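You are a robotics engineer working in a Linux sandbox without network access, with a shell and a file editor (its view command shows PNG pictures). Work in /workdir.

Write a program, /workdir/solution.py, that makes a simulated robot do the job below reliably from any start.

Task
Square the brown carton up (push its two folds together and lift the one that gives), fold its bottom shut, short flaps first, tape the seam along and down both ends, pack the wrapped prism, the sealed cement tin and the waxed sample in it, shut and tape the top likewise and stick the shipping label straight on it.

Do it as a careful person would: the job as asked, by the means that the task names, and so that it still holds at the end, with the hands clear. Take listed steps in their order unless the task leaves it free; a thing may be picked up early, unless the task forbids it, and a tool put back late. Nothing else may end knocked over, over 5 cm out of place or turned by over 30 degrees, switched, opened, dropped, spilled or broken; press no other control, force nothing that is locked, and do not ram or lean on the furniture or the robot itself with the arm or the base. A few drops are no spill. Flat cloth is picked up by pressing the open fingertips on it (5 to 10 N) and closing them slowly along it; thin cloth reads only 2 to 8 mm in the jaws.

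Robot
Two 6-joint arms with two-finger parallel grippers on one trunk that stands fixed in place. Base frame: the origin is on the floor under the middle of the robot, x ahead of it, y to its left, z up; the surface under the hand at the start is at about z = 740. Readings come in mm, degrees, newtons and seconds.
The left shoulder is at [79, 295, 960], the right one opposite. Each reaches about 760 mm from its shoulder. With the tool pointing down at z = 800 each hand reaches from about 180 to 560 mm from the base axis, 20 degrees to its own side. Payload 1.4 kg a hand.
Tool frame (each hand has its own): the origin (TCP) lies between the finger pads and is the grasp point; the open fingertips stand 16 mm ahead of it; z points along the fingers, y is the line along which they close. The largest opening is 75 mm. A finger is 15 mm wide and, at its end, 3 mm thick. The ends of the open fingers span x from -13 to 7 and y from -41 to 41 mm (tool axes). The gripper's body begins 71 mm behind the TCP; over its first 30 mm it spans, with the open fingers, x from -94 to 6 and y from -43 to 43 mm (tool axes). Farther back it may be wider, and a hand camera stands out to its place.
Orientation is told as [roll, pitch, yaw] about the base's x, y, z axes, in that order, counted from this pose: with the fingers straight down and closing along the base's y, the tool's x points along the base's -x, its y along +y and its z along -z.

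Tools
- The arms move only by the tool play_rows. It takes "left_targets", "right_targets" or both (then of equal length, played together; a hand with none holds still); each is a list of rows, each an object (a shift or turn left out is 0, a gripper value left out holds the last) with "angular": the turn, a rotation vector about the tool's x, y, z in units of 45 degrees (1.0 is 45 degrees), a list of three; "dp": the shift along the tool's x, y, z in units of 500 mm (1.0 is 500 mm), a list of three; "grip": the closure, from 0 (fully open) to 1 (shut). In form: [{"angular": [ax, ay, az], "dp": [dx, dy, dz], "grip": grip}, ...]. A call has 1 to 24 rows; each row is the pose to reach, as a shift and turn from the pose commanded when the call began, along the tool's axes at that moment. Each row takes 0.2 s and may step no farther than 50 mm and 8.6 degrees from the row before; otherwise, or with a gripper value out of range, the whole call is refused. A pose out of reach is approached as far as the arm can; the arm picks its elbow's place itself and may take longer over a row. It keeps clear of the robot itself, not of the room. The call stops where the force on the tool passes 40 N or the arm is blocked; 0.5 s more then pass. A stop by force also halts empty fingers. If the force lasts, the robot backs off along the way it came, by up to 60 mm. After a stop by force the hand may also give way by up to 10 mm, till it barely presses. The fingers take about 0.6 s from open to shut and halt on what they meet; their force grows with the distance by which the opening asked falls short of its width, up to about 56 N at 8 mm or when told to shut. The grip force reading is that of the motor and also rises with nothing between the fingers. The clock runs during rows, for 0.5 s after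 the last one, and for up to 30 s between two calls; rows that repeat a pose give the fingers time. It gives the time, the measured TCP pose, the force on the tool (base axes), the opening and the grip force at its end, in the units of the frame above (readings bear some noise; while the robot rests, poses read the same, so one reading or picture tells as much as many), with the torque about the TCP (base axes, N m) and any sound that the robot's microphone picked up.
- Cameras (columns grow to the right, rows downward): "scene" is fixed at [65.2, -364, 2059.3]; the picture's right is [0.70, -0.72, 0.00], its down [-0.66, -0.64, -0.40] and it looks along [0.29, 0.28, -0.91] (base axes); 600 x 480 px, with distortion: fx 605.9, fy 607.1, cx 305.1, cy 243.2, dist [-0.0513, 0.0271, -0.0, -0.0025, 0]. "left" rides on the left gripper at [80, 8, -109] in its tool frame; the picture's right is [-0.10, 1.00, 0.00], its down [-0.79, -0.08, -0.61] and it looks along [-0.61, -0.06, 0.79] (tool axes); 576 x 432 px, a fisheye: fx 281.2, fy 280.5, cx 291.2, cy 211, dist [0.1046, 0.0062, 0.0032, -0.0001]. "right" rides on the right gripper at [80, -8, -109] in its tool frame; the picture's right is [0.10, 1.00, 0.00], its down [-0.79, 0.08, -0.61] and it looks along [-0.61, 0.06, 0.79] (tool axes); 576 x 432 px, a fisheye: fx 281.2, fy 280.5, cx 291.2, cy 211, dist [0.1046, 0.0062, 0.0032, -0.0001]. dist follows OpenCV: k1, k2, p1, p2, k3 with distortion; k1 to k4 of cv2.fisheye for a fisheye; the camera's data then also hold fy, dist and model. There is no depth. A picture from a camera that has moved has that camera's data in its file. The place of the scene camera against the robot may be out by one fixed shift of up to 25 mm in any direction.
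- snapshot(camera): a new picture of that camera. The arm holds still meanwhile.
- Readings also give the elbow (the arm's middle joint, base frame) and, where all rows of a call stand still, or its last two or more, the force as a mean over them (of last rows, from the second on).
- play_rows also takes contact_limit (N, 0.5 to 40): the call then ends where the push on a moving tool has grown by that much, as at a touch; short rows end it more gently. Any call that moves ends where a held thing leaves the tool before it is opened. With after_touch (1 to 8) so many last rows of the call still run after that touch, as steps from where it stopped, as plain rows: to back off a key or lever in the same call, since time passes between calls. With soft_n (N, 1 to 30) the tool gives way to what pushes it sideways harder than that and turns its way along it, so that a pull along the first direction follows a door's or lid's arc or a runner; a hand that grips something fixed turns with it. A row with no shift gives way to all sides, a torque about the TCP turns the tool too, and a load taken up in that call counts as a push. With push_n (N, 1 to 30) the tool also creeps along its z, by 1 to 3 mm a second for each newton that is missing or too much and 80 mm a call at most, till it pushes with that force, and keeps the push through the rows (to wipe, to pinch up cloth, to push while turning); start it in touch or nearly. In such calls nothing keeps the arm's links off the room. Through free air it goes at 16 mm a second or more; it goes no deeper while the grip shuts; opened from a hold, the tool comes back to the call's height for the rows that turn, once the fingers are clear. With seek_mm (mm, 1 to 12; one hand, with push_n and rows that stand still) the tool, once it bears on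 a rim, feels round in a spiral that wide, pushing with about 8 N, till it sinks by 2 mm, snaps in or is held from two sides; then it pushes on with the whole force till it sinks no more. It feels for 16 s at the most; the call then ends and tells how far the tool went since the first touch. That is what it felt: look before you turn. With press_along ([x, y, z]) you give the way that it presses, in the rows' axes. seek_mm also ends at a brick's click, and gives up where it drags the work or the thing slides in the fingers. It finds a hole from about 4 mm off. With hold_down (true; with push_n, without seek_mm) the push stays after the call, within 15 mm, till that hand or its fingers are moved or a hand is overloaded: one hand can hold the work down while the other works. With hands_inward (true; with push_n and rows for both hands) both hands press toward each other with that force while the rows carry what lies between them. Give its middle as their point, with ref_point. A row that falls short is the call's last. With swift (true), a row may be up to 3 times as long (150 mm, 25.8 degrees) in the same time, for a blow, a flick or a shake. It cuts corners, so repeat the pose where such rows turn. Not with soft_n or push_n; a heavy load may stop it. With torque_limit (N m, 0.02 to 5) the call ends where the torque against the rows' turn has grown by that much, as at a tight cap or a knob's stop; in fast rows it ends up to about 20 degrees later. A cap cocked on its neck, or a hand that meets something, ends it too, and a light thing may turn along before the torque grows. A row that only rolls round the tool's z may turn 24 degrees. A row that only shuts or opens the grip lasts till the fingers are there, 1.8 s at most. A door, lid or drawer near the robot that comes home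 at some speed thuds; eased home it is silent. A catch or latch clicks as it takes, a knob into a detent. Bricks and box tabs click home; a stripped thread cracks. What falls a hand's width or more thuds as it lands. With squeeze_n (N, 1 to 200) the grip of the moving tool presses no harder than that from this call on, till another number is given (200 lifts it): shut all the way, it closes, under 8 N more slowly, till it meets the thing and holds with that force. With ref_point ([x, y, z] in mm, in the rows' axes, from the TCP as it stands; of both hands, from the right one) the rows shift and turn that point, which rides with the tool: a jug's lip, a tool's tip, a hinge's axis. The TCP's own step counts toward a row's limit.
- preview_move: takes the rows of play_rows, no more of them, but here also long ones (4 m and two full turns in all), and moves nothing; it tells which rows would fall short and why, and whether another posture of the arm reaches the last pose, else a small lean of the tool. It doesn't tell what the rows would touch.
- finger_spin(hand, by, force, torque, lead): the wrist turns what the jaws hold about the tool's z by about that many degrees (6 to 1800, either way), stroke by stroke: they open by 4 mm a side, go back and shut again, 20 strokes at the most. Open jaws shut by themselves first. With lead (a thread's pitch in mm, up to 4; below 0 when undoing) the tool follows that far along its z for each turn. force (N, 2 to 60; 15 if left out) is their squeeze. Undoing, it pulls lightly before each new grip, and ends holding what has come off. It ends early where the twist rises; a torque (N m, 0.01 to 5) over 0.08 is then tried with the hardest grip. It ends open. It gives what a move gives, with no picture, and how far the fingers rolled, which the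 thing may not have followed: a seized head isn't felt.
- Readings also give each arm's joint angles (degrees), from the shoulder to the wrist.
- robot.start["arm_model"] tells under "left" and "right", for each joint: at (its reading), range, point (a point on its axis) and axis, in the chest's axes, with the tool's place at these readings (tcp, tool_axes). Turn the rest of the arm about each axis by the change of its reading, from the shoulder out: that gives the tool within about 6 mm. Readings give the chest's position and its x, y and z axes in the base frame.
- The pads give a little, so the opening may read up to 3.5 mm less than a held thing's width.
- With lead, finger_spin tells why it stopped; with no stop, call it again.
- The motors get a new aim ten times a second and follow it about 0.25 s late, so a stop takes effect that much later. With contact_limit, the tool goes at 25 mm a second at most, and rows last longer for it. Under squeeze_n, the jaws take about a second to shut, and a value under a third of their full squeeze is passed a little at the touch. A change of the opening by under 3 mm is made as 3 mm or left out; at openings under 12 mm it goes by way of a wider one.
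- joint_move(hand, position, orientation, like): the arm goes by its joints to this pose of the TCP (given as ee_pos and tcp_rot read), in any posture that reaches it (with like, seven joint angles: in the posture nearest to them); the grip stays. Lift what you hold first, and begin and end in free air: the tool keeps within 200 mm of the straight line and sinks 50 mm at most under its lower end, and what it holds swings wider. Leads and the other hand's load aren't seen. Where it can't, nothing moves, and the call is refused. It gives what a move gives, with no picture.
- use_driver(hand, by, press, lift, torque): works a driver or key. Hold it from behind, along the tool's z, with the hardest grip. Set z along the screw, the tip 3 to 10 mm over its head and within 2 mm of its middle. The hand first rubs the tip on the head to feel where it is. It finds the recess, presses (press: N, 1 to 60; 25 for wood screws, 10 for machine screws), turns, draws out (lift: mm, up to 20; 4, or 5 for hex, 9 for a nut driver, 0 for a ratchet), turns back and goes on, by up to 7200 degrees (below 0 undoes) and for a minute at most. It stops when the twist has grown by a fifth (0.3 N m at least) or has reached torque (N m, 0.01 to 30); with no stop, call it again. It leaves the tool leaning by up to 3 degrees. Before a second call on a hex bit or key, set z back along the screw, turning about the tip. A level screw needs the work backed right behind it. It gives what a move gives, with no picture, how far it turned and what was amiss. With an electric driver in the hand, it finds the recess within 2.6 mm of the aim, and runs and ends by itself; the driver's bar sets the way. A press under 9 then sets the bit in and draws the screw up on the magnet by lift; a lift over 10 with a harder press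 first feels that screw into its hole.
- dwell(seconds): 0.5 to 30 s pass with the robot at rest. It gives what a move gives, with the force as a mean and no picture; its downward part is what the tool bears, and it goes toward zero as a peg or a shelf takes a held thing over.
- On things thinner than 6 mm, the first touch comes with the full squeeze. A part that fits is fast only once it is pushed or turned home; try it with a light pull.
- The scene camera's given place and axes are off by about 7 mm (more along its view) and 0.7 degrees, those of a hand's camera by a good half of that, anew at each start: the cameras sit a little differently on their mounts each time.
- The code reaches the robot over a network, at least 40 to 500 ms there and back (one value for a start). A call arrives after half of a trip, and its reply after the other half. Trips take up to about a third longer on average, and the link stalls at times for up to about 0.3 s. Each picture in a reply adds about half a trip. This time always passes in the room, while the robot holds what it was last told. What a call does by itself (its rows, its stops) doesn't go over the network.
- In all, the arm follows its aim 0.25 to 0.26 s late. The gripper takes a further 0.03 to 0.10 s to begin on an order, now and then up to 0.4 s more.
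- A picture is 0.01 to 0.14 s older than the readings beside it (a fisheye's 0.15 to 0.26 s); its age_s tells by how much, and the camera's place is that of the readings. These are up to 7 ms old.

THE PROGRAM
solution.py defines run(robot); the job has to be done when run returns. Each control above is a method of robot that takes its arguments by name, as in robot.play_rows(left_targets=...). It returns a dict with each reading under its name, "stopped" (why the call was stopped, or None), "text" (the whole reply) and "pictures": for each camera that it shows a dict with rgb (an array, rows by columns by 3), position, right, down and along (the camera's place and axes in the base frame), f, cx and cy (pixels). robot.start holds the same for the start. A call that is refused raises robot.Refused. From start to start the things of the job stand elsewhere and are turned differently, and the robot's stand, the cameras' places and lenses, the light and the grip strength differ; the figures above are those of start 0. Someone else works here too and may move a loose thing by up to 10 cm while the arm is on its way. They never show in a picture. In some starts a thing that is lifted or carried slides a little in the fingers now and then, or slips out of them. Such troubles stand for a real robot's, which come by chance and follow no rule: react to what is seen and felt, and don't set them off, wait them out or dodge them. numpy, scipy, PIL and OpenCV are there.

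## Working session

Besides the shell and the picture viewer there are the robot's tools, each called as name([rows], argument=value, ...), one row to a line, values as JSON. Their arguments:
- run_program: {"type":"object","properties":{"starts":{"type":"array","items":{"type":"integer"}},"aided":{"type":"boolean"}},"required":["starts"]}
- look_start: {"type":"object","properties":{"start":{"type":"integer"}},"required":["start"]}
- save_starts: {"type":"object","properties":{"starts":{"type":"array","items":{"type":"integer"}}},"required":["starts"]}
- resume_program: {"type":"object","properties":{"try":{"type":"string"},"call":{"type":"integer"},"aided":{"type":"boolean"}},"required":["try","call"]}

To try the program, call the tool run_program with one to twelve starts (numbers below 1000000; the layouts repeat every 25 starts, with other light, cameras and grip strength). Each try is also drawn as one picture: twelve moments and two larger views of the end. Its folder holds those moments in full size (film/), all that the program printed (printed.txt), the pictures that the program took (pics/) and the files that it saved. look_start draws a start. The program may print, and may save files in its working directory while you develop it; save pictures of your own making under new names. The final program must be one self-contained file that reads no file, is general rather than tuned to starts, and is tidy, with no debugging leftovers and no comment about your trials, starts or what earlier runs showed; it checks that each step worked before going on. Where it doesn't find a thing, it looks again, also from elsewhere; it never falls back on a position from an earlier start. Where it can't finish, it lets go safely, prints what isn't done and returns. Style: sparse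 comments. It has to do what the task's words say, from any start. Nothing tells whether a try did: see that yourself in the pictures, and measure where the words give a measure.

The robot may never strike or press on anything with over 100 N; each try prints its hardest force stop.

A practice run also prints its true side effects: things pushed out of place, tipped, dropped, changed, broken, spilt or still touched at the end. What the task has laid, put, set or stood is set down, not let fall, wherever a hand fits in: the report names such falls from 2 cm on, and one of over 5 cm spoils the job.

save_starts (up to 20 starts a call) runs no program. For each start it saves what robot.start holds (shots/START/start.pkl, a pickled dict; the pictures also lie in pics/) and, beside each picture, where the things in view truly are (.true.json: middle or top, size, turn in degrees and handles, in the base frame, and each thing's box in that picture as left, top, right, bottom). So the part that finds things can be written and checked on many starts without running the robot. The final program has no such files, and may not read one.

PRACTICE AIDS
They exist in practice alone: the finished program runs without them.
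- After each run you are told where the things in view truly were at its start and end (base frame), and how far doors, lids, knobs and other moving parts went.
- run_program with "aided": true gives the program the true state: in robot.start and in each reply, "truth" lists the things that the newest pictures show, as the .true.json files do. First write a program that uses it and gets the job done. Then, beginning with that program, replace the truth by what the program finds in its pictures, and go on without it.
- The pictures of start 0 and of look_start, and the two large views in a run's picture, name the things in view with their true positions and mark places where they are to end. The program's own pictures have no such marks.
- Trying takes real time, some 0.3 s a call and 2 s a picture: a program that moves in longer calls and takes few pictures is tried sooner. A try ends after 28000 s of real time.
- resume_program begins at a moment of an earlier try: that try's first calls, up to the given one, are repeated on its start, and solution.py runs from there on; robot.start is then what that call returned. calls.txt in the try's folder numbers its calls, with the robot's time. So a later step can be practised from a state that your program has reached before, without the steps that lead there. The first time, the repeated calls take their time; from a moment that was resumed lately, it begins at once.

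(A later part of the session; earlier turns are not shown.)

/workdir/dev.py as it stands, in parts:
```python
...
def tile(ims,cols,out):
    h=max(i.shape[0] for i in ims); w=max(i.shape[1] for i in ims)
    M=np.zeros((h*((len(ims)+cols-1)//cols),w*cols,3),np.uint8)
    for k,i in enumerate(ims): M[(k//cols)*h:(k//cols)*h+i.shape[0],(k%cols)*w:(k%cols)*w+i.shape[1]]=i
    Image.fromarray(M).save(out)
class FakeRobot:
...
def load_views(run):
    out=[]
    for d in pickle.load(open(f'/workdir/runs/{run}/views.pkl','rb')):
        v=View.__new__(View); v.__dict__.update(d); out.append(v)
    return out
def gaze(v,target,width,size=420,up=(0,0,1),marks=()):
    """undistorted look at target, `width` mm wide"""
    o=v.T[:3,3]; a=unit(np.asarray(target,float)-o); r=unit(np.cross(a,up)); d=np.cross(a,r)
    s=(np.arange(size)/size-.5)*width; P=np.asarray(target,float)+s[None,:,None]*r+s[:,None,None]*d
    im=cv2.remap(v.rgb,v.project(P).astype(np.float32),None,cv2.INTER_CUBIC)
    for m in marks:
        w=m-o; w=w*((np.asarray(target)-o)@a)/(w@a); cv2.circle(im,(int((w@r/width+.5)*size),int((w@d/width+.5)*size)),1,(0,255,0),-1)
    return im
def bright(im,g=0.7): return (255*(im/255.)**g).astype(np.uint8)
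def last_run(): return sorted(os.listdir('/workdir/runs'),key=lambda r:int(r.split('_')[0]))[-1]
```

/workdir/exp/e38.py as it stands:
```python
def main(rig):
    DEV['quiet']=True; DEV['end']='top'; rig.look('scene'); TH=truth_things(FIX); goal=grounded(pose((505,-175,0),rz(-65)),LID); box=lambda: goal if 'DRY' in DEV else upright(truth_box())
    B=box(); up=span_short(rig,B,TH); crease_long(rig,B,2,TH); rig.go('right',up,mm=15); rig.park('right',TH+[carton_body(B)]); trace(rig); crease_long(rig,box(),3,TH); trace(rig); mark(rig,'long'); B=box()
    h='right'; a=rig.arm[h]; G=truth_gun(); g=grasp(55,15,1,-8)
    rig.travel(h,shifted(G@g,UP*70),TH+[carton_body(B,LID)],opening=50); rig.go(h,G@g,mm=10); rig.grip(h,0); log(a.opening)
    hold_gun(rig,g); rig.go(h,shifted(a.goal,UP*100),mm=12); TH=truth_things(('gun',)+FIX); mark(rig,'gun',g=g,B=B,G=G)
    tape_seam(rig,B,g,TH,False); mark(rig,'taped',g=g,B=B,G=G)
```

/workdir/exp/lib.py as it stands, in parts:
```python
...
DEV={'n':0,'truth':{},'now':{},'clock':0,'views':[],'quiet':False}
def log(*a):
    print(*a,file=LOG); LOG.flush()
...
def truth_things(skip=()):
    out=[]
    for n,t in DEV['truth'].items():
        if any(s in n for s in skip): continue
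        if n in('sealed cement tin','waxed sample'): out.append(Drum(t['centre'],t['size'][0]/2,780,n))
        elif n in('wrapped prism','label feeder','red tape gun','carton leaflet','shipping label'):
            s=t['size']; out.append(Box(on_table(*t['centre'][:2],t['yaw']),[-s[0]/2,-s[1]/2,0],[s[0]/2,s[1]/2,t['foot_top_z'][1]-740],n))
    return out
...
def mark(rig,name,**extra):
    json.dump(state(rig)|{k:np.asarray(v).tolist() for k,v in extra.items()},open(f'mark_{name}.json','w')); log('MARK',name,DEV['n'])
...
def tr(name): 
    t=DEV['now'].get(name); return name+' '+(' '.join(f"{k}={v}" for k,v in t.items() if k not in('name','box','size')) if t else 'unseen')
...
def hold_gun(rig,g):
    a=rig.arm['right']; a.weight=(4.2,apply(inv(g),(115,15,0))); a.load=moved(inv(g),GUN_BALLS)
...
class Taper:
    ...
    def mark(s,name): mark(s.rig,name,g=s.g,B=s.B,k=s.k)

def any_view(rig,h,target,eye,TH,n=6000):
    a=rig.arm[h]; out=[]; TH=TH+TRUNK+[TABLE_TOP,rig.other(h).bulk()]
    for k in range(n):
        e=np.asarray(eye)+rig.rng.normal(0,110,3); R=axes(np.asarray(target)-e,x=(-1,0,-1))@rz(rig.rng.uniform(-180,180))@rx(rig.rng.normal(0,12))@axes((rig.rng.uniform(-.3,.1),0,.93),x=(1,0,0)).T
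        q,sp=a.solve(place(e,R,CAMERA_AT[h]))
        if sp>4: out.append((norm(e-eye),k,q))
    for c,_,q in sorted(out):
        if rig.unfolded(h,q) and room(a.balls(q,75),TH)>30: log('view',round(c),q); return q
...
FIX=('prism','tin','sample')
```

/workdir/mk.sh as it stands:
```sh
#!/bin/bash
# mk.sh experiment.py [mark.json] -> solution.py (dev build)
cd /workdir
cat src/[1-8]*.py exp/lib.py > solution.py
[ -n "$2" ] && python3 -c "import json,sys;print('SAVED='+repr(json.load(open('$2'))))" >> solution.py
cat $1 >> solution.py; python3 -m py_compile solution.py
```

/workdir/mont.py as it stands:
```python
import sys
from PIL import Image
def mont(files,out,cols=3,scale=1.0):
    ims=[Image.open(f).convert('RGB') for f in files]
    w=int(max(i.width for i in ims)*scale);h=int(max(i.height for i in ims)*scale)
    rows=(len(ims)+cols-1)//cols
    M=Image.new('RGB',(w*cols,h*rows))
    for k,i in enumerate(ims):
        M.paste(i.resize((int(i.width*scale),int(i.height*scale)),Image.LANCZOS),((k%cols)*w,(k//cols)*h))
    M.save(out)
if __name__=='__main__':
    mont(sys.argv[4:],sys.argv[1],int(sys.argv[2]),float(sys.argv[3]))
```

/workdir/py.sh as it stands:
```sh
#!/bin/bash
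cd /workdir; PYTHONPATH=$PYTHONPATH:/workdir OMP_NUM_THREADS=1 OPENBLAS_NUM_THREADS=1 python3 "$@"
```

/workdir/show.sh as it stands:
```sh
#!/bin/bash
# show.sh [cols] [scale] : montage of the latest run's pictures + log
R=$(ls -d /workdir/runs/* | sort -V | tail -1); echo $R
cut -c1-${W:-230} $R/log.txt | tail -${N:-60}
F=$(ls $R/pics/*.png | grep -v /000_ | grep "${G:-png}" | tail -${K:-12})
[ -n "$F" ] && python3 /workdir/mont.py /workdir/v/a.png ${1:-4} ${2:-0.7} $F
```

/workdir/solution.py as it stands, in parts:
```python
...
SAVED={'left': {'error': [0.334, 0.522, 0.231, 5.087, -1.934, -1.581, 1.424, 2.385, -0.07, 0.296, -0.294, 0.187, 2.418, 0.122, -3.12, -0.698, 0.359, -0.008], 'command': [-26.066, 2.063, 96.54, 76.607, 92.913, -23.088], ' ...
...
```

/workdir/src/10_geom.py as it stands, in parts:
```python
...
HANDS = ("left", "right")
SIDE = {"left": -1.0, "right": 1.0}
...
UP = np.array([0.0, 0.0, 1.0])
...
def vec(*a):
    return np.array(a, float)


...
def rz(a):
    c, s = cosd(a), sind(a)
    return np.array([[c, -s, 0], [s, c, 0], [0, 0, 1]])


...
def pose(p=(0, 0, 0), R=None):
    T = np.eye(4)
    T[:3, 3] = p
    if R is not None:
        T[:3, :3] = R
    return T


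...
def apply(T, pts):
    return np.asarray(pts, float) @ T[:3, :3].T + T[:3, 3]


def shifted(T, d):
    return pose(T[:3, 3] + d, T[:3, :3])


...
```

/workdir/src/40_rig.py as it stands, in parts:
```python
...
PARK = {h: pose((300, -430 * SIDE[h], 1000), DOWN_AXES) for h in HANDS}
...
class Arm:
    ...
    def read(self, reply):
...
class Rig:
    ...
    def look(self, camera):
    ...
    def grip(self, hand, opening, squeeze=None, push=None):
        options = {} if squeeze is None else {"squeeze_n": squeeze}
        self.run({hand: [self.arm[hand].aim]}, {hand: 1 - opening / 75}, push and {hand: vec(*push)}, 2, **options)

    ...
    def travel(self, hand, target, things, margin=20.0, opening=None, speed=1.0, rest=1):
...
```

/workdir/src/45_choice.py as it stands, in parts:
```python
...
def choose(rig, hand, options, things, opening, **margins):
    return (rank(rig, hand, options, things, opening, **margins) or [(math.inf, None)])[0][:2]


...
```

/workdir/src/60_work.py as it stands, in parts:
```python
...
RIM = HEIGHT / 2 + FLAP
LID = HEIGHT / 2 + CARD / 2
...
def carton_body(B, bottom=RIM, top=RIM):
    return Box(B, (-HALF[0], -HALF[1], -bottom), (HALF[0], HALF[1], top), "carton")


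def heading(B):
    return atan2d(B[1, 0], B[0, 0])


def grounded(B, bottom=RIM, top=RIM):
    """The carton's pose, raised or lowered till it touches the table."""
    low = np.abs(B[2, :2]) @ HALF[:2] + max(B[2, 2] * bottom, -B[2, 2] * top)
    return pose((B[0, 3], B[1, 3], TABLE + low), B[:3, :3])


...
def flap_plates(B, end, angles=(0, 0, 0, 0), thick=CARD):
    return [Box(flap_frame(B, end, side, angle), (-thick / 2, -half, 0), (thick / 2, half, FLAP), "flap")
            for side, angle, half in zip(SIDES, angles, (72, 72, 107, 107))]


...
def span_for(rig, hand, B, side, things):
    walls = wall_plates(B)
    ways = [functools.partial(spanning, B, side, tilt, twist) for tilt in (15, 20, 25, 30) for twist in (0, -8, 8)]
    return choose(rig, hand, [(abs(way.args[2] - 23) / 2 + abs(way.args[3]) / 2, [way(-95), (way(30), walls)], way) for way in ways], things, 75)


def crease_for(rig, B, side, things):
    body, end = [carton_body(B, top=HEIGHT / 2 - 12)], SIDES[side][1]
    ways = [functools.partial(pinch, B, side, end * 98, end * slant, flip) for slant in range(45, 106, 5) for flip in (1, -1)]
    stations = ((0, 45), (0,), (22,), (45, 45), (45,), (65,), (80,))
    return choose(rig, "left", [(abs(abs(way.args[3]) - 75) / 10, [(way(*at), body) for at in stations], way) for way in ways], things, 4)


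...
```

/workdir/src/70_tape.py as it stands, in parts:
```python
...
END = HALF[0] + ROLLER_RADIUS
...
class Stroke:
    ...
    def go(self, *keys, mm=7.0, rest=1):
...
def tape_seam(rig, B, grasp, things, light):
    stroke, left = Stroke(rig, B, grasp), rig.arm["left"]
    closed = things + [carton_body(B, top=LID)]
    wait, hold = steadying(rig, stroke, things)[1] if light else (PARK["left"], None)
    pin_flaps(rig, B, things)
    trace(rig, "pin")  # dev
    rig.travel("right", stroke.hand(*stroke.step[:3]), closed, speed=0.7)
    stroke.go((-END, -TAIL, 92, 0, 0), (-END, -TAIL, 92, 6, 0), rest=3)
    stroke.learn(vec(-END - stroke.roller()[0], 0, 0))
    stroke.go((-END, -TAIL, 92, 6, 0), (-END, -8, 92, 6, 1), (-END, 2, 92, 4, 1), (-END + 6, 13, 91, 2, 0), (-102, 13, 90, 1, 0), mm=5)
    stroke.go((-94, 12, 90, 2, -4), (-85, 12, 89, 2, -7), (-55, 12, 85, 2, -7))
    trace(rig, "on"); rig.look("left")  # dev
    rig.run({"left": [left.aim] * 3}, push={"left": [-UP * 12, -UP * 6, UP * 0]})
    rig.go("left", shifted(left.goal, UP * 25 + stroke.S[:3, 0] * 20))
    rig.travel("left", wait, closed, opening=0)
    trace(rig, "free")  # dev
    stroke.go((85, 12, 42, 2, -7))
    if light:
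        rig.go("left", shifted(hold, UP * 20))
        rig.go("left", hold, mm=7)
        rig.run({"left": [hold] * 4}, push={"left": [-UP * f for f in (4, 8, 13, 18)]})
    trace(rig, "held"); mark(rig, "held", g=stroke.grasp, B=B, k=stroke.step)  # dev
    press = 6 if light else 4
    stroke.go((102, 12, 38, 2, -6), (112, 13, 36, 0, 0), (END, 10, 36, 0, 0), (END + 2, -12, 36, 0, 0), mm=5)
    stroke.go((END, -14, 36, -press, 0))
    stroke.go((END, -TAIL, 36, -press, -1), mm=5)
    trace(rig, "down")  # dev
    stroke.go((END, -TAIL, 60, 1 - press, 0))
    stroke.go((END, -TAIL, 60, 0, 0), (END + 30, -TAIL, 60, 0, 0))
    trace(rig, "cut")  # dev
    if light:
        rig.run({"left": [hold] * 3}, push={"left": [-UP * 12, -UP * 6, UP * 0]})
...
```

resume_program(try="096_start20", call=305, aided=true)

```text
start 20: the program ran to its end; ended at 817 s after 62 calls; force stops 0; side effects: ship gun is still touched; picture: runs/097_start20/film.png
truly, at the start (base frame, mm): brown carton middle [463.0, -23.0, 742.0], turned -74.0 degrees; wrapped prism middle [385.0, 274.0, 760.0], turned -79.0 degrees; brown carton inside top [420.0, -35.0, 818.0], turned -74.0 degrees; sealed cement tin middle [476.0, 202.0, 760.0], turned -155.0 degrees; waxed sample middle [526.0, 292.0, 760.0], turned -165.0 degrees; shipping label middle [624.0, 200.0, 815.0], turned -95.0 degrees; brown carton left bottom flap middle [371.0, -13.0, 748.0], turned to 0.0 degrees (shut 90.0, open 0.0); brown carton front bottom flap middle [377.0, -48.0, 742.0], turned to 0.0 degrees (shut 90.0, open 0.0); brown carton left wall middle [453.0, 11.0, 748.0], turned to 2.0 degrees (shut 90.0, open 0.0); brown carton back bottom flap middle [419.0, -191.0, 751.0], turned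 to 0.0 degrees (shut 90.0, open 0.0); brown carton back wall middle [505.0, -167.0, 751.0], turned to 178.0 degrees (shut 90.0, open 0.0); brown carton left top flap middle [534.0, 35.0, 748.0], turned to 0.0 degrees (shut 90.0, open 0.0); brown carton front top flap middle [548.0, 2.0, 742.0], turned to 0.0 degrees (shut 90.0, open 0.0); label feeder middle [650.0, 198.0, 777.0], turned -95.0 degrees; brown carton back top flap middle [590.0, -142.0, 751.0], turned to 0.0 degrees (shut 90.0, open 0.0)
truly, at the end (base frame, mm): brown carton middle [585.0, -180.0, 792.0], turned -66.0 degrees; brown carton inside top [515.0, -212.0, 748.0], turned -66.0 degrees; waxed sample middle [519.0, -226.0, 765.0], turned -127.0 degrees; shipping label middle [624.0, 200.0, 815.0], turned -95.0 degrees; red tape gun middle [434.0, -13.0, 931.0], turned -66.0 degrees; brown carton left top flap middle [486.0, -145.0, 841.0], turned to 87.8 degrees (shut 90.0, open 0.0); brown carton left wall middle [470.0, -111.0, 792.0], turned to 89.0 degrees (shut 90.0, open 0.0); brown carton front top flap middle [558.0, -192.0, 866.0], turned to 52.4 degrees (shut 90.0, open 0.0); brown carton left bottom flap middle [486.0, -145.0, 745.0], turned to 89.7 degrees (shut 90.0, open 0.0); brown carton back top flap middle [433.0, -252.0, 878.0], turned to -22.3 degrees (shut 90.0, open 0.0); brown carton back wall middle [446.0, -246.0, 792.0], turned to 91.0 degrees (shut 90.0, open 0.0); brown carton front bottom flap middle [551.0, -196.0, 742.0], turned to 90.0 degrees (shut 90.0, open 0.0); brown carton back bottom flap middle [481.0, -230.0, 742.0], turned to 90.0 degrees (shut 90.0, open 0.0); label feeder middle [650.0, 198.0, 777.0], turned -95.0 degrees; brown carton right top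 flap middle [546.0, -280.0, 842.0], turned to 86.5 degrees (shut 90.0, open 0.0); brown carton right bottom flap middle [546.0, -280.0, 745.0], turned to 89.7 degrees (shut 90.0, open 0.0)
truly, parts that move: brown carton left bottom flap turns from 90 (shut) to 0 (open) degrees: 0 at the start, 0 to 89.7 on the way, 89.7 at the end; brown carton front bottom flap turns from 90 (shut) to 0 (open) degrees: 0 at the start, 0 to 90 on the way, 90 at the end; brown carton left wall turns from 90 (shut) to 0 (open) degrees: 2 at the start, 2 to 89 on the way, 89 at the end; brown carton back bottom flap turns from 90 (shut) to 0 (open) degrees: 0 at the start, 0 to 90 on the way, 90 at the end; brown carton back wall turns from 90 (shut) to 0 (open) degrees: 178 at the start, 91 to 178 on the way, 91 at the end; brown carton left top flap turns from 90 (shut) to 0 (open) degrees: 0 at the start, 0 to 110.6 on the way, 87.8 at the end; brown carton front top flap turns from 90 (shut) to 0 (open) degrees: 0 at the start, -1.4 to 90.3 on the way, 52.4 at the end; brown carton back top flap turns from 90 (shut) to 0 (open) degrees: 0 at the start, -43.2 to 0.4 on the way, -22.3 at the end
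```

```bash
cd /workdir && K=4 ./show.sh 2 1
```

```text
/workdir/runs/097_start20
shut 2.7 315 500 -179 792  yaw -66.7 sp 0.0 tip -0.0 th 89.0 | -86 77 105 F -4 3 1 , -4 -16 28 F -1 0 3 | 99 110 -1 0
turn 30 2 1 317 500 -179 792  yaw -66.7 sp 0.0 tip -0.0 th 89.0 | -86 49 97 F 0 0 5 , -4 -16 28 F -2 0 3 | 99 110 29 0
turn 80 2 6 319 502 -181 792  yaw -66.7 sp 0.1 tip -0.0 th 89.0 | -89 21 63 F -5 7 14 , -4 -15 28 F -1 0 3 | 98 110 74 -42
turn 45 2 1 322 503 -181 792  yaw -66.6 sp 0.0 tip -0.0 th 89.0 | -87 36 91 F -2 1 0 , -4 -15 28 F 0 0 3 | 97 111 45 -22
 326 503 -181 792  yaw -66.7 sp 0.0 tip 0.0 th 89.0 | -126 21 104 F 3 -2 -2 , 144 -285 198 F 1 -1 1 | 85 87 41 -22
shut 0.0 330 503 -181 792  yaw -66.7 sp 0.0 tip 0.0 th 89.0 | -83 -76 109 F -1 2 1 , 144 -285 198 F 2 -1 1 | 85 87 41 -22
turn 30 41 9 332 503 -181 792  yaw -66.7 sp 0.0 tip 0.0 th 89.0 | -99 -56 62 F -2 2 1 , 144 -285 198 F 2 0 1 | 85 87 41 -22
turn 80 18 5 334 503 -181 792  yaw -66.7 sp 0.0 tip 0.0 th 89.0 | -89 -32 50 F -2 1 4 , 144 -286 198 F 2 1 1 | 85 87 40 -22
turn 45 2 1 337 503 -181 792  yaw -66.7 sp 0.0 tip 0.0 th 89.0 | -81 -34 93 F 3 -1 -2 , 144 -286 198 F 1 0 0 | 85 87 40 -22
 339 503 -181 792  yaw -66.7 sp 0.0 tip 0.0 th 89.0 | -125 -26 97 F 1 -2 -2 , 144 -286 198 F 2 1 1 | 85 87 40 -22
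MARK long 339
22.0
MARK gun 343
pin 347 503 -181 792  yaw -66.7 sp 0.0 tip 0.0 th 89.0 | -32 5 43 F 0 0 20 , 350 -231 59 F 0 0 -6 | 90 90 90 -22
heard: rip    gun 350 -126 -60 92 6 0 at -125 4 -57 F -8 -2 -4
   gun 351 -102 13 90 1 0 at -89 6 14 F -2 -2 -4
heard: snap    gun 352 -55 12 85 2 -7 at -36 9 9 F -2 -2 3
on 353 503 -181 792  yaw -66.6 sp -0.0 tip 0.1 th 89.0 | -32 5 43 F 1 0 20 , 61 18 242 F 3 -2 3 | 90 90 90 -22
free 358 503 -181 792  yaw -66.7 sp 0.0 tip 0.0 th 89.0 | -640 58 193 F 2 2 1 , 61 18 243 F 2 -1 3 | 90 90 90 -22
   gun 359 85 12 42 2 -7 at 100 -7 11 F -1 3 3
held 360 503 -181 792  yaw -66.6 sp 0.0 tip 0.0 th 89.0 | -640 59 192 F 2 1 0 , -206 25 213 F -2 -2 3 | 90 90 90 -22
MARK held 360
   gun 361 128 -12 36 0 0 at 126 -2 -9 F 0 0 -3
   gun 362 126 -14 36 -4 0 at 120 2 -11 F 3 0 -2
   gun 363 126 -60 36 -4 -1 at 119 4 -62 F 4 0 -3
down 364 503 -181 792  yaw -66.6 sp 0.0 tip -0.0 th 89.0 | -640 58 192 F 2 1 0 , -247 22 121 F -1 4 -3 | 86 88 52 -22
   gun 365 126 -60 60 -3 0 at 109 4 -53 F 4 -2 -4
   gun 366 156 -60 60 0 0 at 150 0 -60 F -2 3 -4
cut 367 516 -213 792  yaw -65.7 sp -0.0 tip 0.0 th 89.0 | -674 70 193 F 2 1 1 , -248 28 165 F -2 -3 -4 | 86 88 52 -22
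MARK taped 367
```

View /workdir/v/a.png

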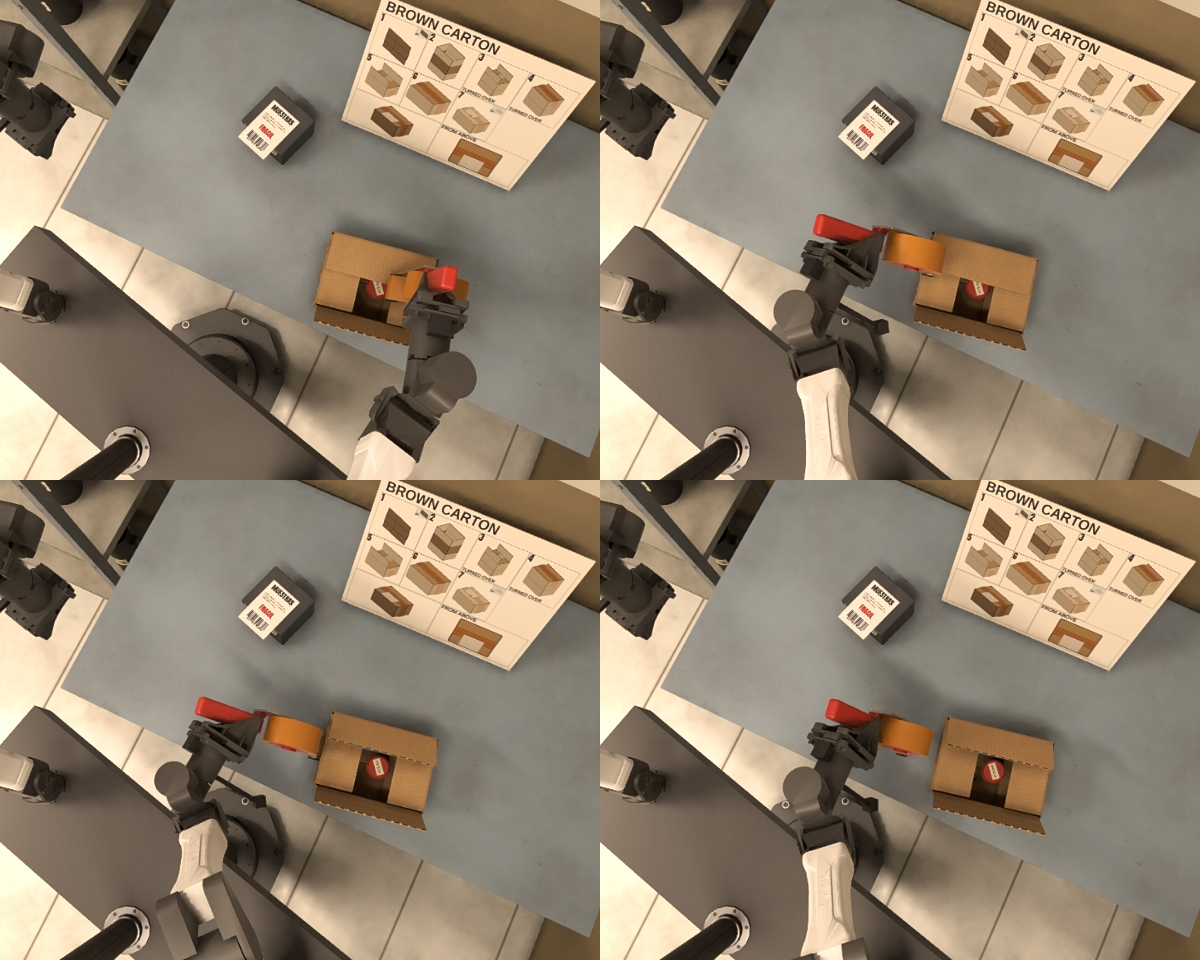

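```bash
cd /workdir && python3 - <<'EOF'
s=open('src/60_work.py').read()
s=s.replace("""    return choose(rig, "left", [(abs(abs(way.args[3]) - 75) / 10, [(way(*at), body) for at in stations], way) for way in ways], things, 4)""",
"""    things = things + [flap_plates(B, 1, (0, 0, 45, 0))[5 - side]]
    return choose(rig, "left", [(abs(abs(way.args[3]) - 75) / 10, [(way(*at), body) for at in stations], way) for way in ways], things, 4)""")
open('src/60_work.py','w').write(s)
s=open('src/70_tape.py').read()
s=s.replace("(-END, 2, 92, 4, 1), (-END + 6, 13, 91, 2, 0), (-102, 13, 90, 1, 0), mm=5)","(-END, 2, 92, 3, 1), (-END + 6, 13, 91, 1, 0), (-98, 13, 90, 0.5, 0), mm=5)")
s=s.replace("stroke.go((-94, 12, 90, 2, -4), (-85, 12, 89, 2, -7), (-55, 12, 85, 2, -7))","stroke.go((-92, 12, 90, 0.5, -4), (-85, 12, 89, 0.5, -7), (-42, 12, 83, 0.5, -7))")
s=s.replace("stroke.go((85, 12, 42, 2, -7))","stroke.go((90, 12, 42, 0.5, -7))").replace("(102, 12, 38, 2, -6), (112, 13, 36, 0, 0)","(106, 12, 38, 0.5, -6), (114, 13, 36, 0, 0)")
s=s.replace("    press = 6 if light else 4\n","").replace("    closed = things","    press = 6 if light else 4\n    closed = things")
open('src/70_tape.py','w').write(s)
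EOF
cat > exp/k7.py <<'EOF'
from dev import *
rig=Rig(FakeRobot(20))
for bottom,yaws in ((LID,(-45,-55,-65,-75)),(RIM,(-28,))):
 for yaw in yaws:
  print('bottom',bottom,'yaw',yaw)
  for x in (430,470,510,550):
    o=''
    for y in (-60,-100,-140,-180,-220):
        B=grounded(pose((x,y,0),rz(yaw)),bottom)
        c=[span_for(rig,'right',B,2,[])]+[crease_for(rig,B,s,[]) for s in(2,3)]
        o+=' | '+' '.join('%3.0f'%v[0] if v[0]<999 else '  -' for v in c)+(' s%3d'%c[1][1].args[3] if c[1][1] else '     ')
    print(x,o)
EOF
./py.sh exp/k7.py; ./mk.sh exp/e38.py runs/096_start20/mark_moved.json
```

```text
bottom 52.25 yaw -45
430  |   1   -   -      |   1   -   -      |   1   -   -      |   1   -  30      |   1   -  23     
470  |   1   -   -      |   1   -  34      |   1   -  20      |   1   -   8      |   1  13   0 s 90
510  |   1   -  19      |   1  16  11 s 70 |   1   1   5 s 70 |   1   0   0 s 75 |   1   0   0 s 75
550  |   6  19   5 s 65 |   3   3   1 s 70 |   1   0   0 s 75 |   1   0   0 s 75 |   1   0   0 s 75
bottom 52.25 yaw -55
430  |   1   -   -      |   1   -  32      |   1   -  25      |   1   -  10      |   1   -   2     
470  |   1   -  17      |   1   -  11      |   1  25   7 s 65 |   1   4   1 s 70 |   1   0   0 s 75
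510  |   1   -   5      |   1  28   1 s 65 |   1   7   0 s 70 |   1   0   0 s 70 |   1   0   0 s 75
550  |   5  27   0 s 65 |   2   7   0 s 70 |   1   0   0 s 70 |   1   0   0 s 75 |   1   0   0 s 75
bottom 52.25 yaw -65
430  |   1   -  13      |   1   -   8      |   1   -   6      |   1   -   1      |   1  13   0 s 75
470  |   1   -   3      |   1   -   0      |   1   -   0      |   1   7   0 s 70 |   1   0   0 s 70
510  |   1   -   1      |   1   -   0      |   1   9   0 s 70 |   1   1   0 s 70 |   1   0   0 s 75
550  |   5  25   1 s 65 |   2   5   0 s 70 |   1   0   0 s 75 |   1   0   0 s 75 |   1   0   0 s 75
bottom 52.25 yaw -75
430  |   1   -  13      |   1   -   5      |   1   -   1      |   1   -   0      |   1   4   0 s 70
470  |   1   -   8      |   1   -   3      |   1   -   1      |   1   6   0 s 70 |   1   0   0 s 75
510  |   1   -   7      |   1  16   2 s 70 |   1   4   1 s 70 |   1   0   0 s 75 |   1   0   0 s 75
550  |   5   4   5 s 75 |   2   0   2 s 75 |   1   0   1 s 75 |   1   0   1 s 75 |   1   0   0 s 75
bottom 126.5 yaw -28
430  |   1   0  34 s 75 |   1   0  13 s 75 |   1   0   2 s 75 |   1   0   0 s 75 |   1   0   0 s 80
470  |   4   0  12 s 75 |   1   0   3 s 75 |   1   0   0 s 75 |   1   0   0 s 75 |   1   0   0 s 75
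510  |  18   0   2 s 75 |  11   0   0 s 75 |   7   0   0 s 75 |   6   0   0 s 75 |   5   0   0 s 75
550  |   -   0   0 s 75 |   -   0   0 s 75 |  51   0   0 s 75 |  33   0   0 s 75 |  32   0   0 s 75
```

resume_program(try="096_start20", call=305, aided=true)

```text
start 20: the program ran to its end; ended at 815 s after 61 calls; force stops 0; side effects: ship gun is still touched; picture: runs/098_start20/film.png
truly, at the start (base frame, mm): brown carton middle [463.0, -23.0, 742.0], turned -74.0 degrees; wrapped prism middle [385.0, 274.0, 760.0], turned -79.0 degrees; brown carton inside top [420.0, -35.0, 818.0], turned -74.0 degrees; sealed cement tin middle [476.0, 202.0, 760.0], turned -155.0 degrees; waxed sample middle [526.0, 292.0, 760.0], turned -165.0 degrees; shipping label middle [624.0, 200.0, 815.0], turned -95.0 degrees; brown carton left bottom flap middle [371.0, -13.0, 748.0], turned to 0.0 degrees (shut 90.0, open 0.0); brown carton front bottom flap middle [377.0, -48.0, 742.0], turned to 0.0 degrees (shut 90.0, open 0.0); brown carton left wall middle [453.0, 11.0, 748.0], turned to 2.0 degrees (shut 90.0, open 0.0); brown carton back bottom flap middle [419.0, -191.0, 751.0], turned to 0.0 degrees (shut 90.0, open 0.0); brown carton back wall middle [505.0, -167.0, 751.0], turned to 178.0 degrees (shut 90.0, open 0.0); brown carton left top flap middle [534.0, 35.0, 748.0], turned to 0.0 degrees (shut 90.0, open 0.0); brown carton front top flap middle [548.0, 2.0, 742.0], turned to 0.0 degrees (shut 90.0, open 0.0); label feeder middle [650.0, 198.0, 777.0], turned -95.0 degrees; brown carton back top flap middle [590.0, -142.0, 751.0], turned to 0.0 degrees (shut 90.0, open 0.0)
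truly, at the end (base frame, mm): brown carton middle [577.0, -159.0, 792.0], turned -66.0 degrees; shipping label middle [624.0, 200.0, 815.0], turned -95.0 degrees; red tape gun middle [433.0, -12.0, 931.0], turned -65.0 degrees; brown carton left top flap middle [478.0, -123.0, 839.0], turned to 90.0 degrees (shut 90.0, open 0.0); brown carton left wall middle [462.0, -88.0, 792.0], turned to 89.0 degrees (shut 90.0, open 0.0); brown carton front top flap middle [542.0, -174.0, 843.0], turned to 90.3 degrees (shut 90.0, open 0.0); brown carton back top flap middle [472.0, -207.0, 843.0], turned to 90.3 degrees (shut 90.0, open 0.0); brown carton left bottom flap middle [478.0, -123.0, 745.0], turned to 89.7 degrees (shut 90.0, open 0.0); brown carton back wall middle [437.0, -223.0, 792.0], turned to 91.0 degrees (shut 90.0, open 0.0); brown carton right top flap middle [536.0, -259.0, 839.0], turned to 90.0 degrees (shut 90.0, open 0.0); label feeder middle [650.0, 198.0, 777.0], turned -95.0 degrees; brown carton right wall middle [552.0, -293.0, 792.0], turned to 89.0 degrees (shut 90.0, open 0.0)
truly, parts that move: brown carton left bottom flap turns from 90 (shut) to 0 (open) degrees: 0 at the start, 0 to 89.7 on the way, 89.7 at the end; brown carton front bottom flap turns from 90 (shut) to 0 (open) degrees: 0 at the start, 0 to 90 on the way, 90 at the end; brown carton left wall turns from 90 (shut) to 0 (open) degrees: 2 at the start, 2 to 89 on the way, 89 at the end; brown carton back bottom flap turns from 90 (shut) to 0 (open) degrees: 0 at the start, 0 to 90 on the way, 90 at the end; brown carton back wall turns from 90 (shut) to 0 (open) degrees: 178 at the start, 91 to 178 on the way, 91 at the end; brown carton left top flap turns from 90 (shut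) to 0 (open) degrees: 0 at the start, 0 to 109.4 on the way, 90 at the end; brown carton front top flap turns from 90 (shut) to 0 (open) degrees: 0 at the start, -1.4 to 90.3 on the way, 90.3 at the end; brown carton back top flap turns from 90 (shut) to 0 (open) degrees: 0 at the start, 0 to 90.3 on the way, 90.3 at the end
```

```bash
cd /workdir && K=6 ./show.sh 3 0.8
```

```text
/workdir/runs/098_start20
shut 2.7 314 500 -179 792  yaw -66.7 sp -0.0 tip -0.0 th 89.0 | -85 77 108 F -4 4 1 , 2 -14 29 F -1 0 4 | 108 109 -1 0
turn 30 2 1 316 500 -179 792  yaw -66.7 sp -0.0 tip -0.0 th 89.0 | -85 47 100 F -3 2 7 , 2 -14 29 F -1 0 4 | 108 109 29 0
turn 80 6 1 318 502 -180 792  yaw -67.0 sp -0.0 tip -0.0 th 89.0 | -88 17 58 F -4 4 5 , 1 -14 29 F -2 0 4 | 108 109 80 0
turn 45 3 1 321 502 -181 792  yaw -66.7 sp -0.0 tip -0.0 th 89.0 | -86 34 92 F -3 3 -1 , 1 -13 28 F -1 0 3 | 109 109 46 0
 325 502 -180 792  yaw -66.7 sp 0.0 tip 0.0 th 89.0 | -128 23 100 F 2 -1 -1 , 149 -286 196 F 3 0 1 | 86 87 44 0
shut 2.7 329 502 -180 792  yaw -66.7 sp 0.0 tip 0.0 th 89.0 | -83 -78 111 F -3 4 2 , 149 -287 196 F 2 -1 1 | 86 87 44 1
turn 30 3 1 331 502 -180 792  yaw -66.7 sp 0.0 tip 0.0 th 89.0 | -84 -50 101 F -3 3 4 , 149 -287 196 F 2 -1 2 | 86 87 44 30
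turn 80 5 1 333 503 -180 792  yaw -66.6 sp 0.0 tip 0.0 th 89.0 | -85 -21 58 F -1 1 4 , 148 -287 196 F 2 0 1 | 89 89 44 79
turn 45 1 1 336 502 -180 792  yaw -66.6 sp 0.0 tip 0.0 th 89.0 | -83 -34 93 F 2 0 0 , 148 -287 196 F 2 0 1 | 88 87 44 46
 338 503 -180 792  yaw -66.6 sp -0.0 tip -0.0 th 89.0 | -126 -27 98 F 1 -1 -1 , 148 -287 195 F 2 -1 0 | 87 87 44 45
MARK long 338
22.0
MARK gun 342
pin 346 502 -181 792  yaw -66.6 sp -0.0 tip -0.0 th 89.0 | -32 -7 45 F -1 1 21 , 350 -232 59 F 0 0 -5 | 90 90 90 90
heard: rip    gun 349 -126 -60 92 6 0 at -125 4 -57 F -8 -2 -5
heard: snap, rip, rip    gun 350 -98 13 90 0 0 at -91 4 16 F -2 -3 -4
heard: rip, rip    gun 351 -42 12 83 0 -7 at -43 8 10 F -1 -2 2
on 352 502 -181 792  yaw -66.6 sp -0.0 tip -0.0 th 89.0 | -31 -7 45 F 0 1 22 , 53 19 245 F 3 0 2 | 90 90 90 90
free 357 502 -181 792  yaw -66.6 sp -0.0 tip -0.0 th 89.0 | -639 61 192 F 0 0 1 , 53 19 245 F 2 -1 2 | 90 90 90 90
heard: rip, rip, rip    gun 358 90 12 42 0 -7 at 88 1 12 F -2 3 3
held 359 502 -181 792  yaw -66.6 sp -0.0 tip -0.0 th 89.0 | -640 59 193 F 2 0 1 , -201 23 207 F -2 -3 3 | 90 90 90 90
MARK held 359
heard: rip    gun 360 128 -12 36 0 0 at 125 -2 -11 F -1 -1 -2
   gun 361 126 -14 36 -4 0 at 119 2 -12 F 4 -1 -2
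   gun 362 126 -60 36 -4 -1 at 120 3 -61 F 4 1 -2
down 363 503 -181 792  yaw -66.6 sp 0.0 tip -0.0 th 89.0 | -640 59 193 F 2 1 0 , -247 22 122 F -2 4 -2 | 90 90 90 90
heard: snap    gun 364 126 -60 60 -3 0 at 113 1 -54 F 4 -3 -4
   gun 365 156 -60 60 0 0 at 151 1 -59 F -2 3 -4
cut 366 507 -191 792  yaw -66.3 sp -0.0 tip -0.0 th 89.0 | -651 62 193 F 1 1 1 , -225 23 165 F -2 -3 -4 | 90 90 90 90
MARK taped 366
```

View /workdir/v/a.png

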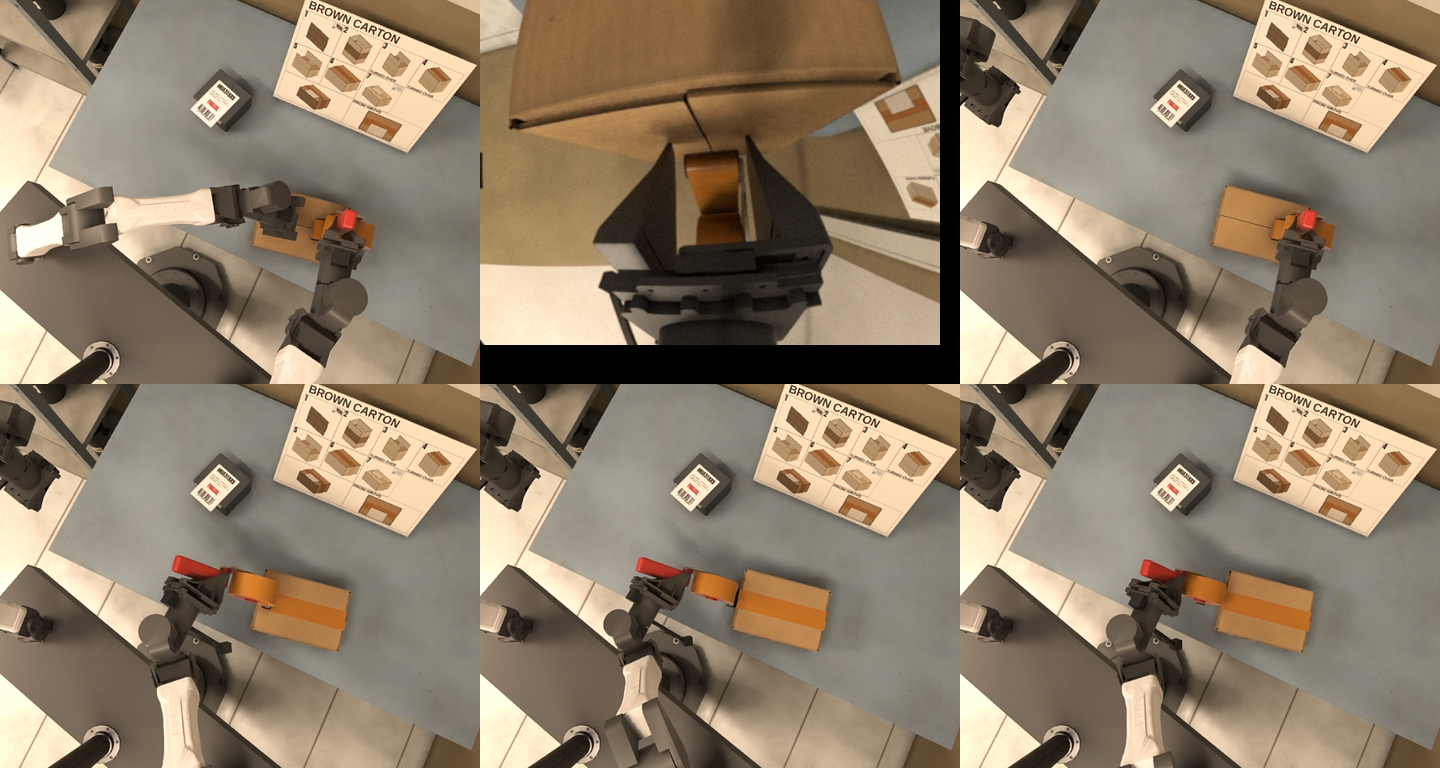

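```bash
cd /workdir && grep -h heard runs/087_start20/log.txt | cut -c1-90
cat > exp/e39.py <<'EOF'
def main(rig):
    DEV['quiet']=True; g,B,G=[np.array(SAVED[k]) for k in 'gBG']; hold_gun(rig,g); TH=truth_things(('gun',)+FIX)+[carton_body(B,LID,LID)]
    rig.grip('left',75)
    h='right'; rig.travel(h,shifted(G@g,UP*70),TH,speed=.7); rig.go(h,shifted(G@g,UP*2),mm=8); rig.grip(h,50); a=rig.arm[h]; a.load=a.weight=None
    rig.go(h,shifted(G@g,UP*70)); rig.look(h); log(tr('red tape gun'),G[:3,3],heading(G)); TH=truth_things(FIX)+[carton_body(B,LID,LID)]
    rig.travel(h,PARK[h],TH,opening=75); mark(rig,'down',B=B)
    for h in HANDS:
        t=apply(B,(SIDE[h]*113,0,10)); q=any_view(rig,h,t,t+B[:3,0]*SIDE[h]*200+UP*120,TH,2000); rig.travel(h,q,TH); rig.look(h)
    rig.look('scene'); log(tr('shipping label'),DEV['now']['shipping label']['size']); log(tr('label feeder')); t=np.array(DEV['truth']['shipping label']['centre']); h='left'
    for off in ((-170,0,10),(-60,150,30),(-80,0,150)):
        q=any_view(rig,h,t,t+off,TH,5000); rig.travel(h,q,TH); rig.look(h)
EOF
./mk.sh exp/e39.py runs/098_start20/mark_taped.json
```

```text
heard: rip, rip    gun 146 -102 13 90 1 0 at -92 2 8 F -3 -1 -4
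heard: rip, rip    gun 147 -55 12 85 2 -7 at -35 5 6 F -2 -1 4
heard: rip, rip, rip, rip    gun 154 85 12 42 2 -7 at 99 -8 11 F 0 0 5
heard: rip    gun 160 126 -14 36 -6 0 at 118 1 -4 F 5 0 -2
heard: rip    gun 161 126 -60 36 -6 -1 at 118 5 -60 F 6 1 -2
163 t351 r [ 320 42 1038] e[-4.7 3.8 5.1]/3.6 F[-5 2 -6] o22.0 g53 ['right hand out of rea
```

resume_program(try="098_start20", call=366, aided=true)

```text
start 20: the program ran to its end; ended at 861 s after 20 calls; force stops 0; side effects: none; picture: runs/099_start20/film.png
truly, at the start (base frame, mm): brown carton middle [463.0, -23.0, 742.0], turned -74.0 degrees; wrapped prism middle [385.0, 274.0, 760.0], turned -79.0 degrees; brown carton inside top [420.0, -35.0, 818.0], turned -74.0 degrees; sealed cement tin middle [476.0, 202.0, 760.0], turned -155.0 degrees; waxed sample middle [526.0, 292.0, 760.0], turned -165.0 degrees; shipping label middle [624.0, 200.0, 815.0], turned -95.0 degrees; brown carton left bottom flap middle [371.0, -13.0, 748.0], turned to 0.0 degrees (shut 90.0, open 0.0); brown carton front bottom flap middle [377.0, -48.0, 742.0], turned to 0.0 degrees (shut 90.0, open 0.0); brown carton left wall middle [453.0, 11.0, 748.0], turned to 2.0 degrees (shut 90.0, open 0.0); brown carton back bottom flap middle [419.0, -191.0, 751.0], turned to 0.0 degrees (shut 90.0, open 0.0); brown carton back wall middle [505.0, -167.0, 751.0], turned to 178.0 degrees (shut 90.0, open 0.0); brown carton left top flap middle [534.0, 35.0, 748.0], turned to 0.0 degrees (shut 90.0, open 0.0); brown carton front top flap middle [548.0, 2.0, 742.0], turned to 0.0 degrees (shut 90.0, open 0.0); label feeder middle [650.0, 198.0, 777.0], turned -95.0 degrees; brown carton back top flap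 middle [590.0, -142.0, 751.0], turned to 0.0 degrees (shut 90.0, open 0.0)
truly, at the end (base frame, mm): brown carton middle [577.0, -159.0, 792.0], turned -66.0 degrees; shipping label middle [624.0, 200.0, 815.0], turned -95.0 degrees; brown carton right top flap middle [536.0, -259.0, 839.0], turned to 90.0 degrees (shut 90.0, open 0.0); brown carton right wall middle [552.0, -293.0, 792.0], turned to 89.0 degrees (shut 90.0, open 0.0); label feeder middle [650.0, 198.0, 777.0], turned -95.0 degrees; brown carton back top flap middle [472.0, -207.0, 843.0], turned to 90.3 degrees (shut 90.0, open 0.0); brown carton front top flap middle [542.0, -174.0, 843.0], turned to 90.3 degrees (shut 90.0, open 0.0); brown carton back wall middle [437.0, -223.0, 792.0], turned to 91.0 degrees (shut 90.0, open 0.0); red tape gun middle [451.0, -564.0, 769.0], turned 41.0 degrees; brown carton left top flap middle [478.0, -123.0, 839.0], turned to 90.0 degrees (shut 90.0, open 0.0); brown carton left wall middle [462.0, -88.0, 792.0], turned to 89.0 degrees (shut 90.0, open 0.0)
truly, parts that move: brown carton left bottom flap turns from 90 (shut) to 0 (open) degrees: 0 at the start, 0 to 89.7 on the way, 89.7 at the end; brown carton front bottom flap turns from 90 (shut) to 0 (open) degrees: 0 at the start, 0 to 90 on the way, 90 at the end; brown carton left wall turns from 90 (shut) to 0 (open) degrees: 2 at the start, 2 to 89 on the way, 89 at the end; brown carton back bottom flap turns from 90 (shut) to 0 (open) degrees: 0 at the start, 0 to 90 on the way, 90 at the end; brown carton back wall turns from 90 (shut) to 0 (open) degrees: 178 at the start, 91 to 178 on the way, 91 at the end; brown carton left top flap turns from 90 (shut) to 0 (open) degrees: 0 at the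 start, 0 to 109.4 on the way, 90 at the end; brown carton front top flap turns from 90 (shut) to 0 (open) degrees: 0 at the start, -1.4 to 90.3 on the way, 90.3 at the end; brown carton back top flap turns from 90 (shut) to 0 (open) degrees: 0 at the start, 0 to 90.3 on the way, 90.3 at the end
```

```bash
cd /workdir && G=xx ./show.sh && cat > /tmp/g.py <<'EOF'
from dev import *
V=[v for v in load_views(last_run()) if v.camera!='scene']; B=pose((507,-191,792),rz(-66.3)); t=vec(624,200,800)
tile([gaze(V[1],apply(B,(-113,0,20)),230),gaze(V[2],apply(B,(113,0,20)),230)]+[bright(gaze(v,t,220)) for v in V[3:]],3,'v/a.png')
EOF
./py.sh /tmp/g.py
```

```text
/workdir/runs/099_start20
red tape gun centre=[451.0, -564.0, 769.0] yaw=41.0 tilt=0 foot_top_z=[740.0, 798.0] handles=[[392.0, -639.0, 769.0]] [ 394. -636.  769.] 46.0
MARK down 375
view 13 [ 36.9  11.  120.8  -7.7  57.7 -26.3]
view 90 [-18.5  54.5  47.2  75.   36.7 -95.6]
shipping label centre=[624.0, 200.0, 815.0] yaw=-95.0 tilt=0 foot_top_z=[814.0, 816.0] [76.0, 114.0, 0.0]
label feeder centre=[650.0, 198.0, 777.0] yaw=-95.0 tilt=0 foot_top_z=[740.0, 815.0]
view 11 [ 21.9  32.1 136.9 -82.  112.1  -8.9]
view 20 [ -8.3  47.6  82.7 -11.9  19.8 -11.1]
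view 26 [  24.6   29.3   99.3   30.5   97.8 -109.6]
python3.13: can't open file '/tmp/g.py': [Errno 2] No such file or directory
```

View /workdir/v/a.png

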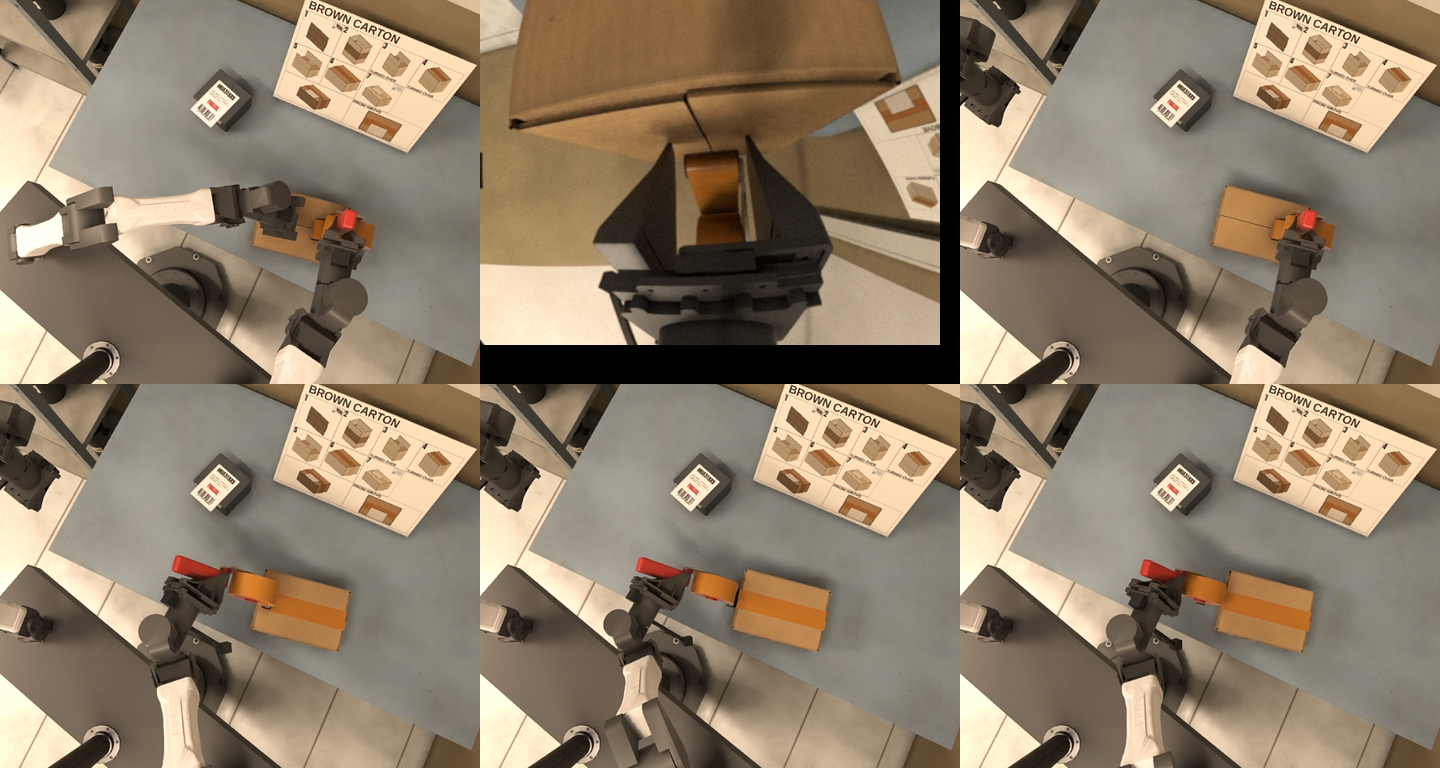

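```bash
cd /workdir && echo "true" >> show.sh; cat > /tmp/g.py <<'EOF'
from dev import *
V=[v for v in load_views(last_run()) if v.camera!='scene']; B=pose((507,-191,792),rz(-66.3)); t=vec(624,200,800)
tile([gaze(V[1],apply(B,(-113,0,20)),230),gaze(V[2],apply(B,(113,0,20)),230)]+[bright(gaze(v,t,220)) for v in V[3:]],3,'v/a.png')
EOF
./py.sh /tmp/g.py
```

```text
(no output)
```

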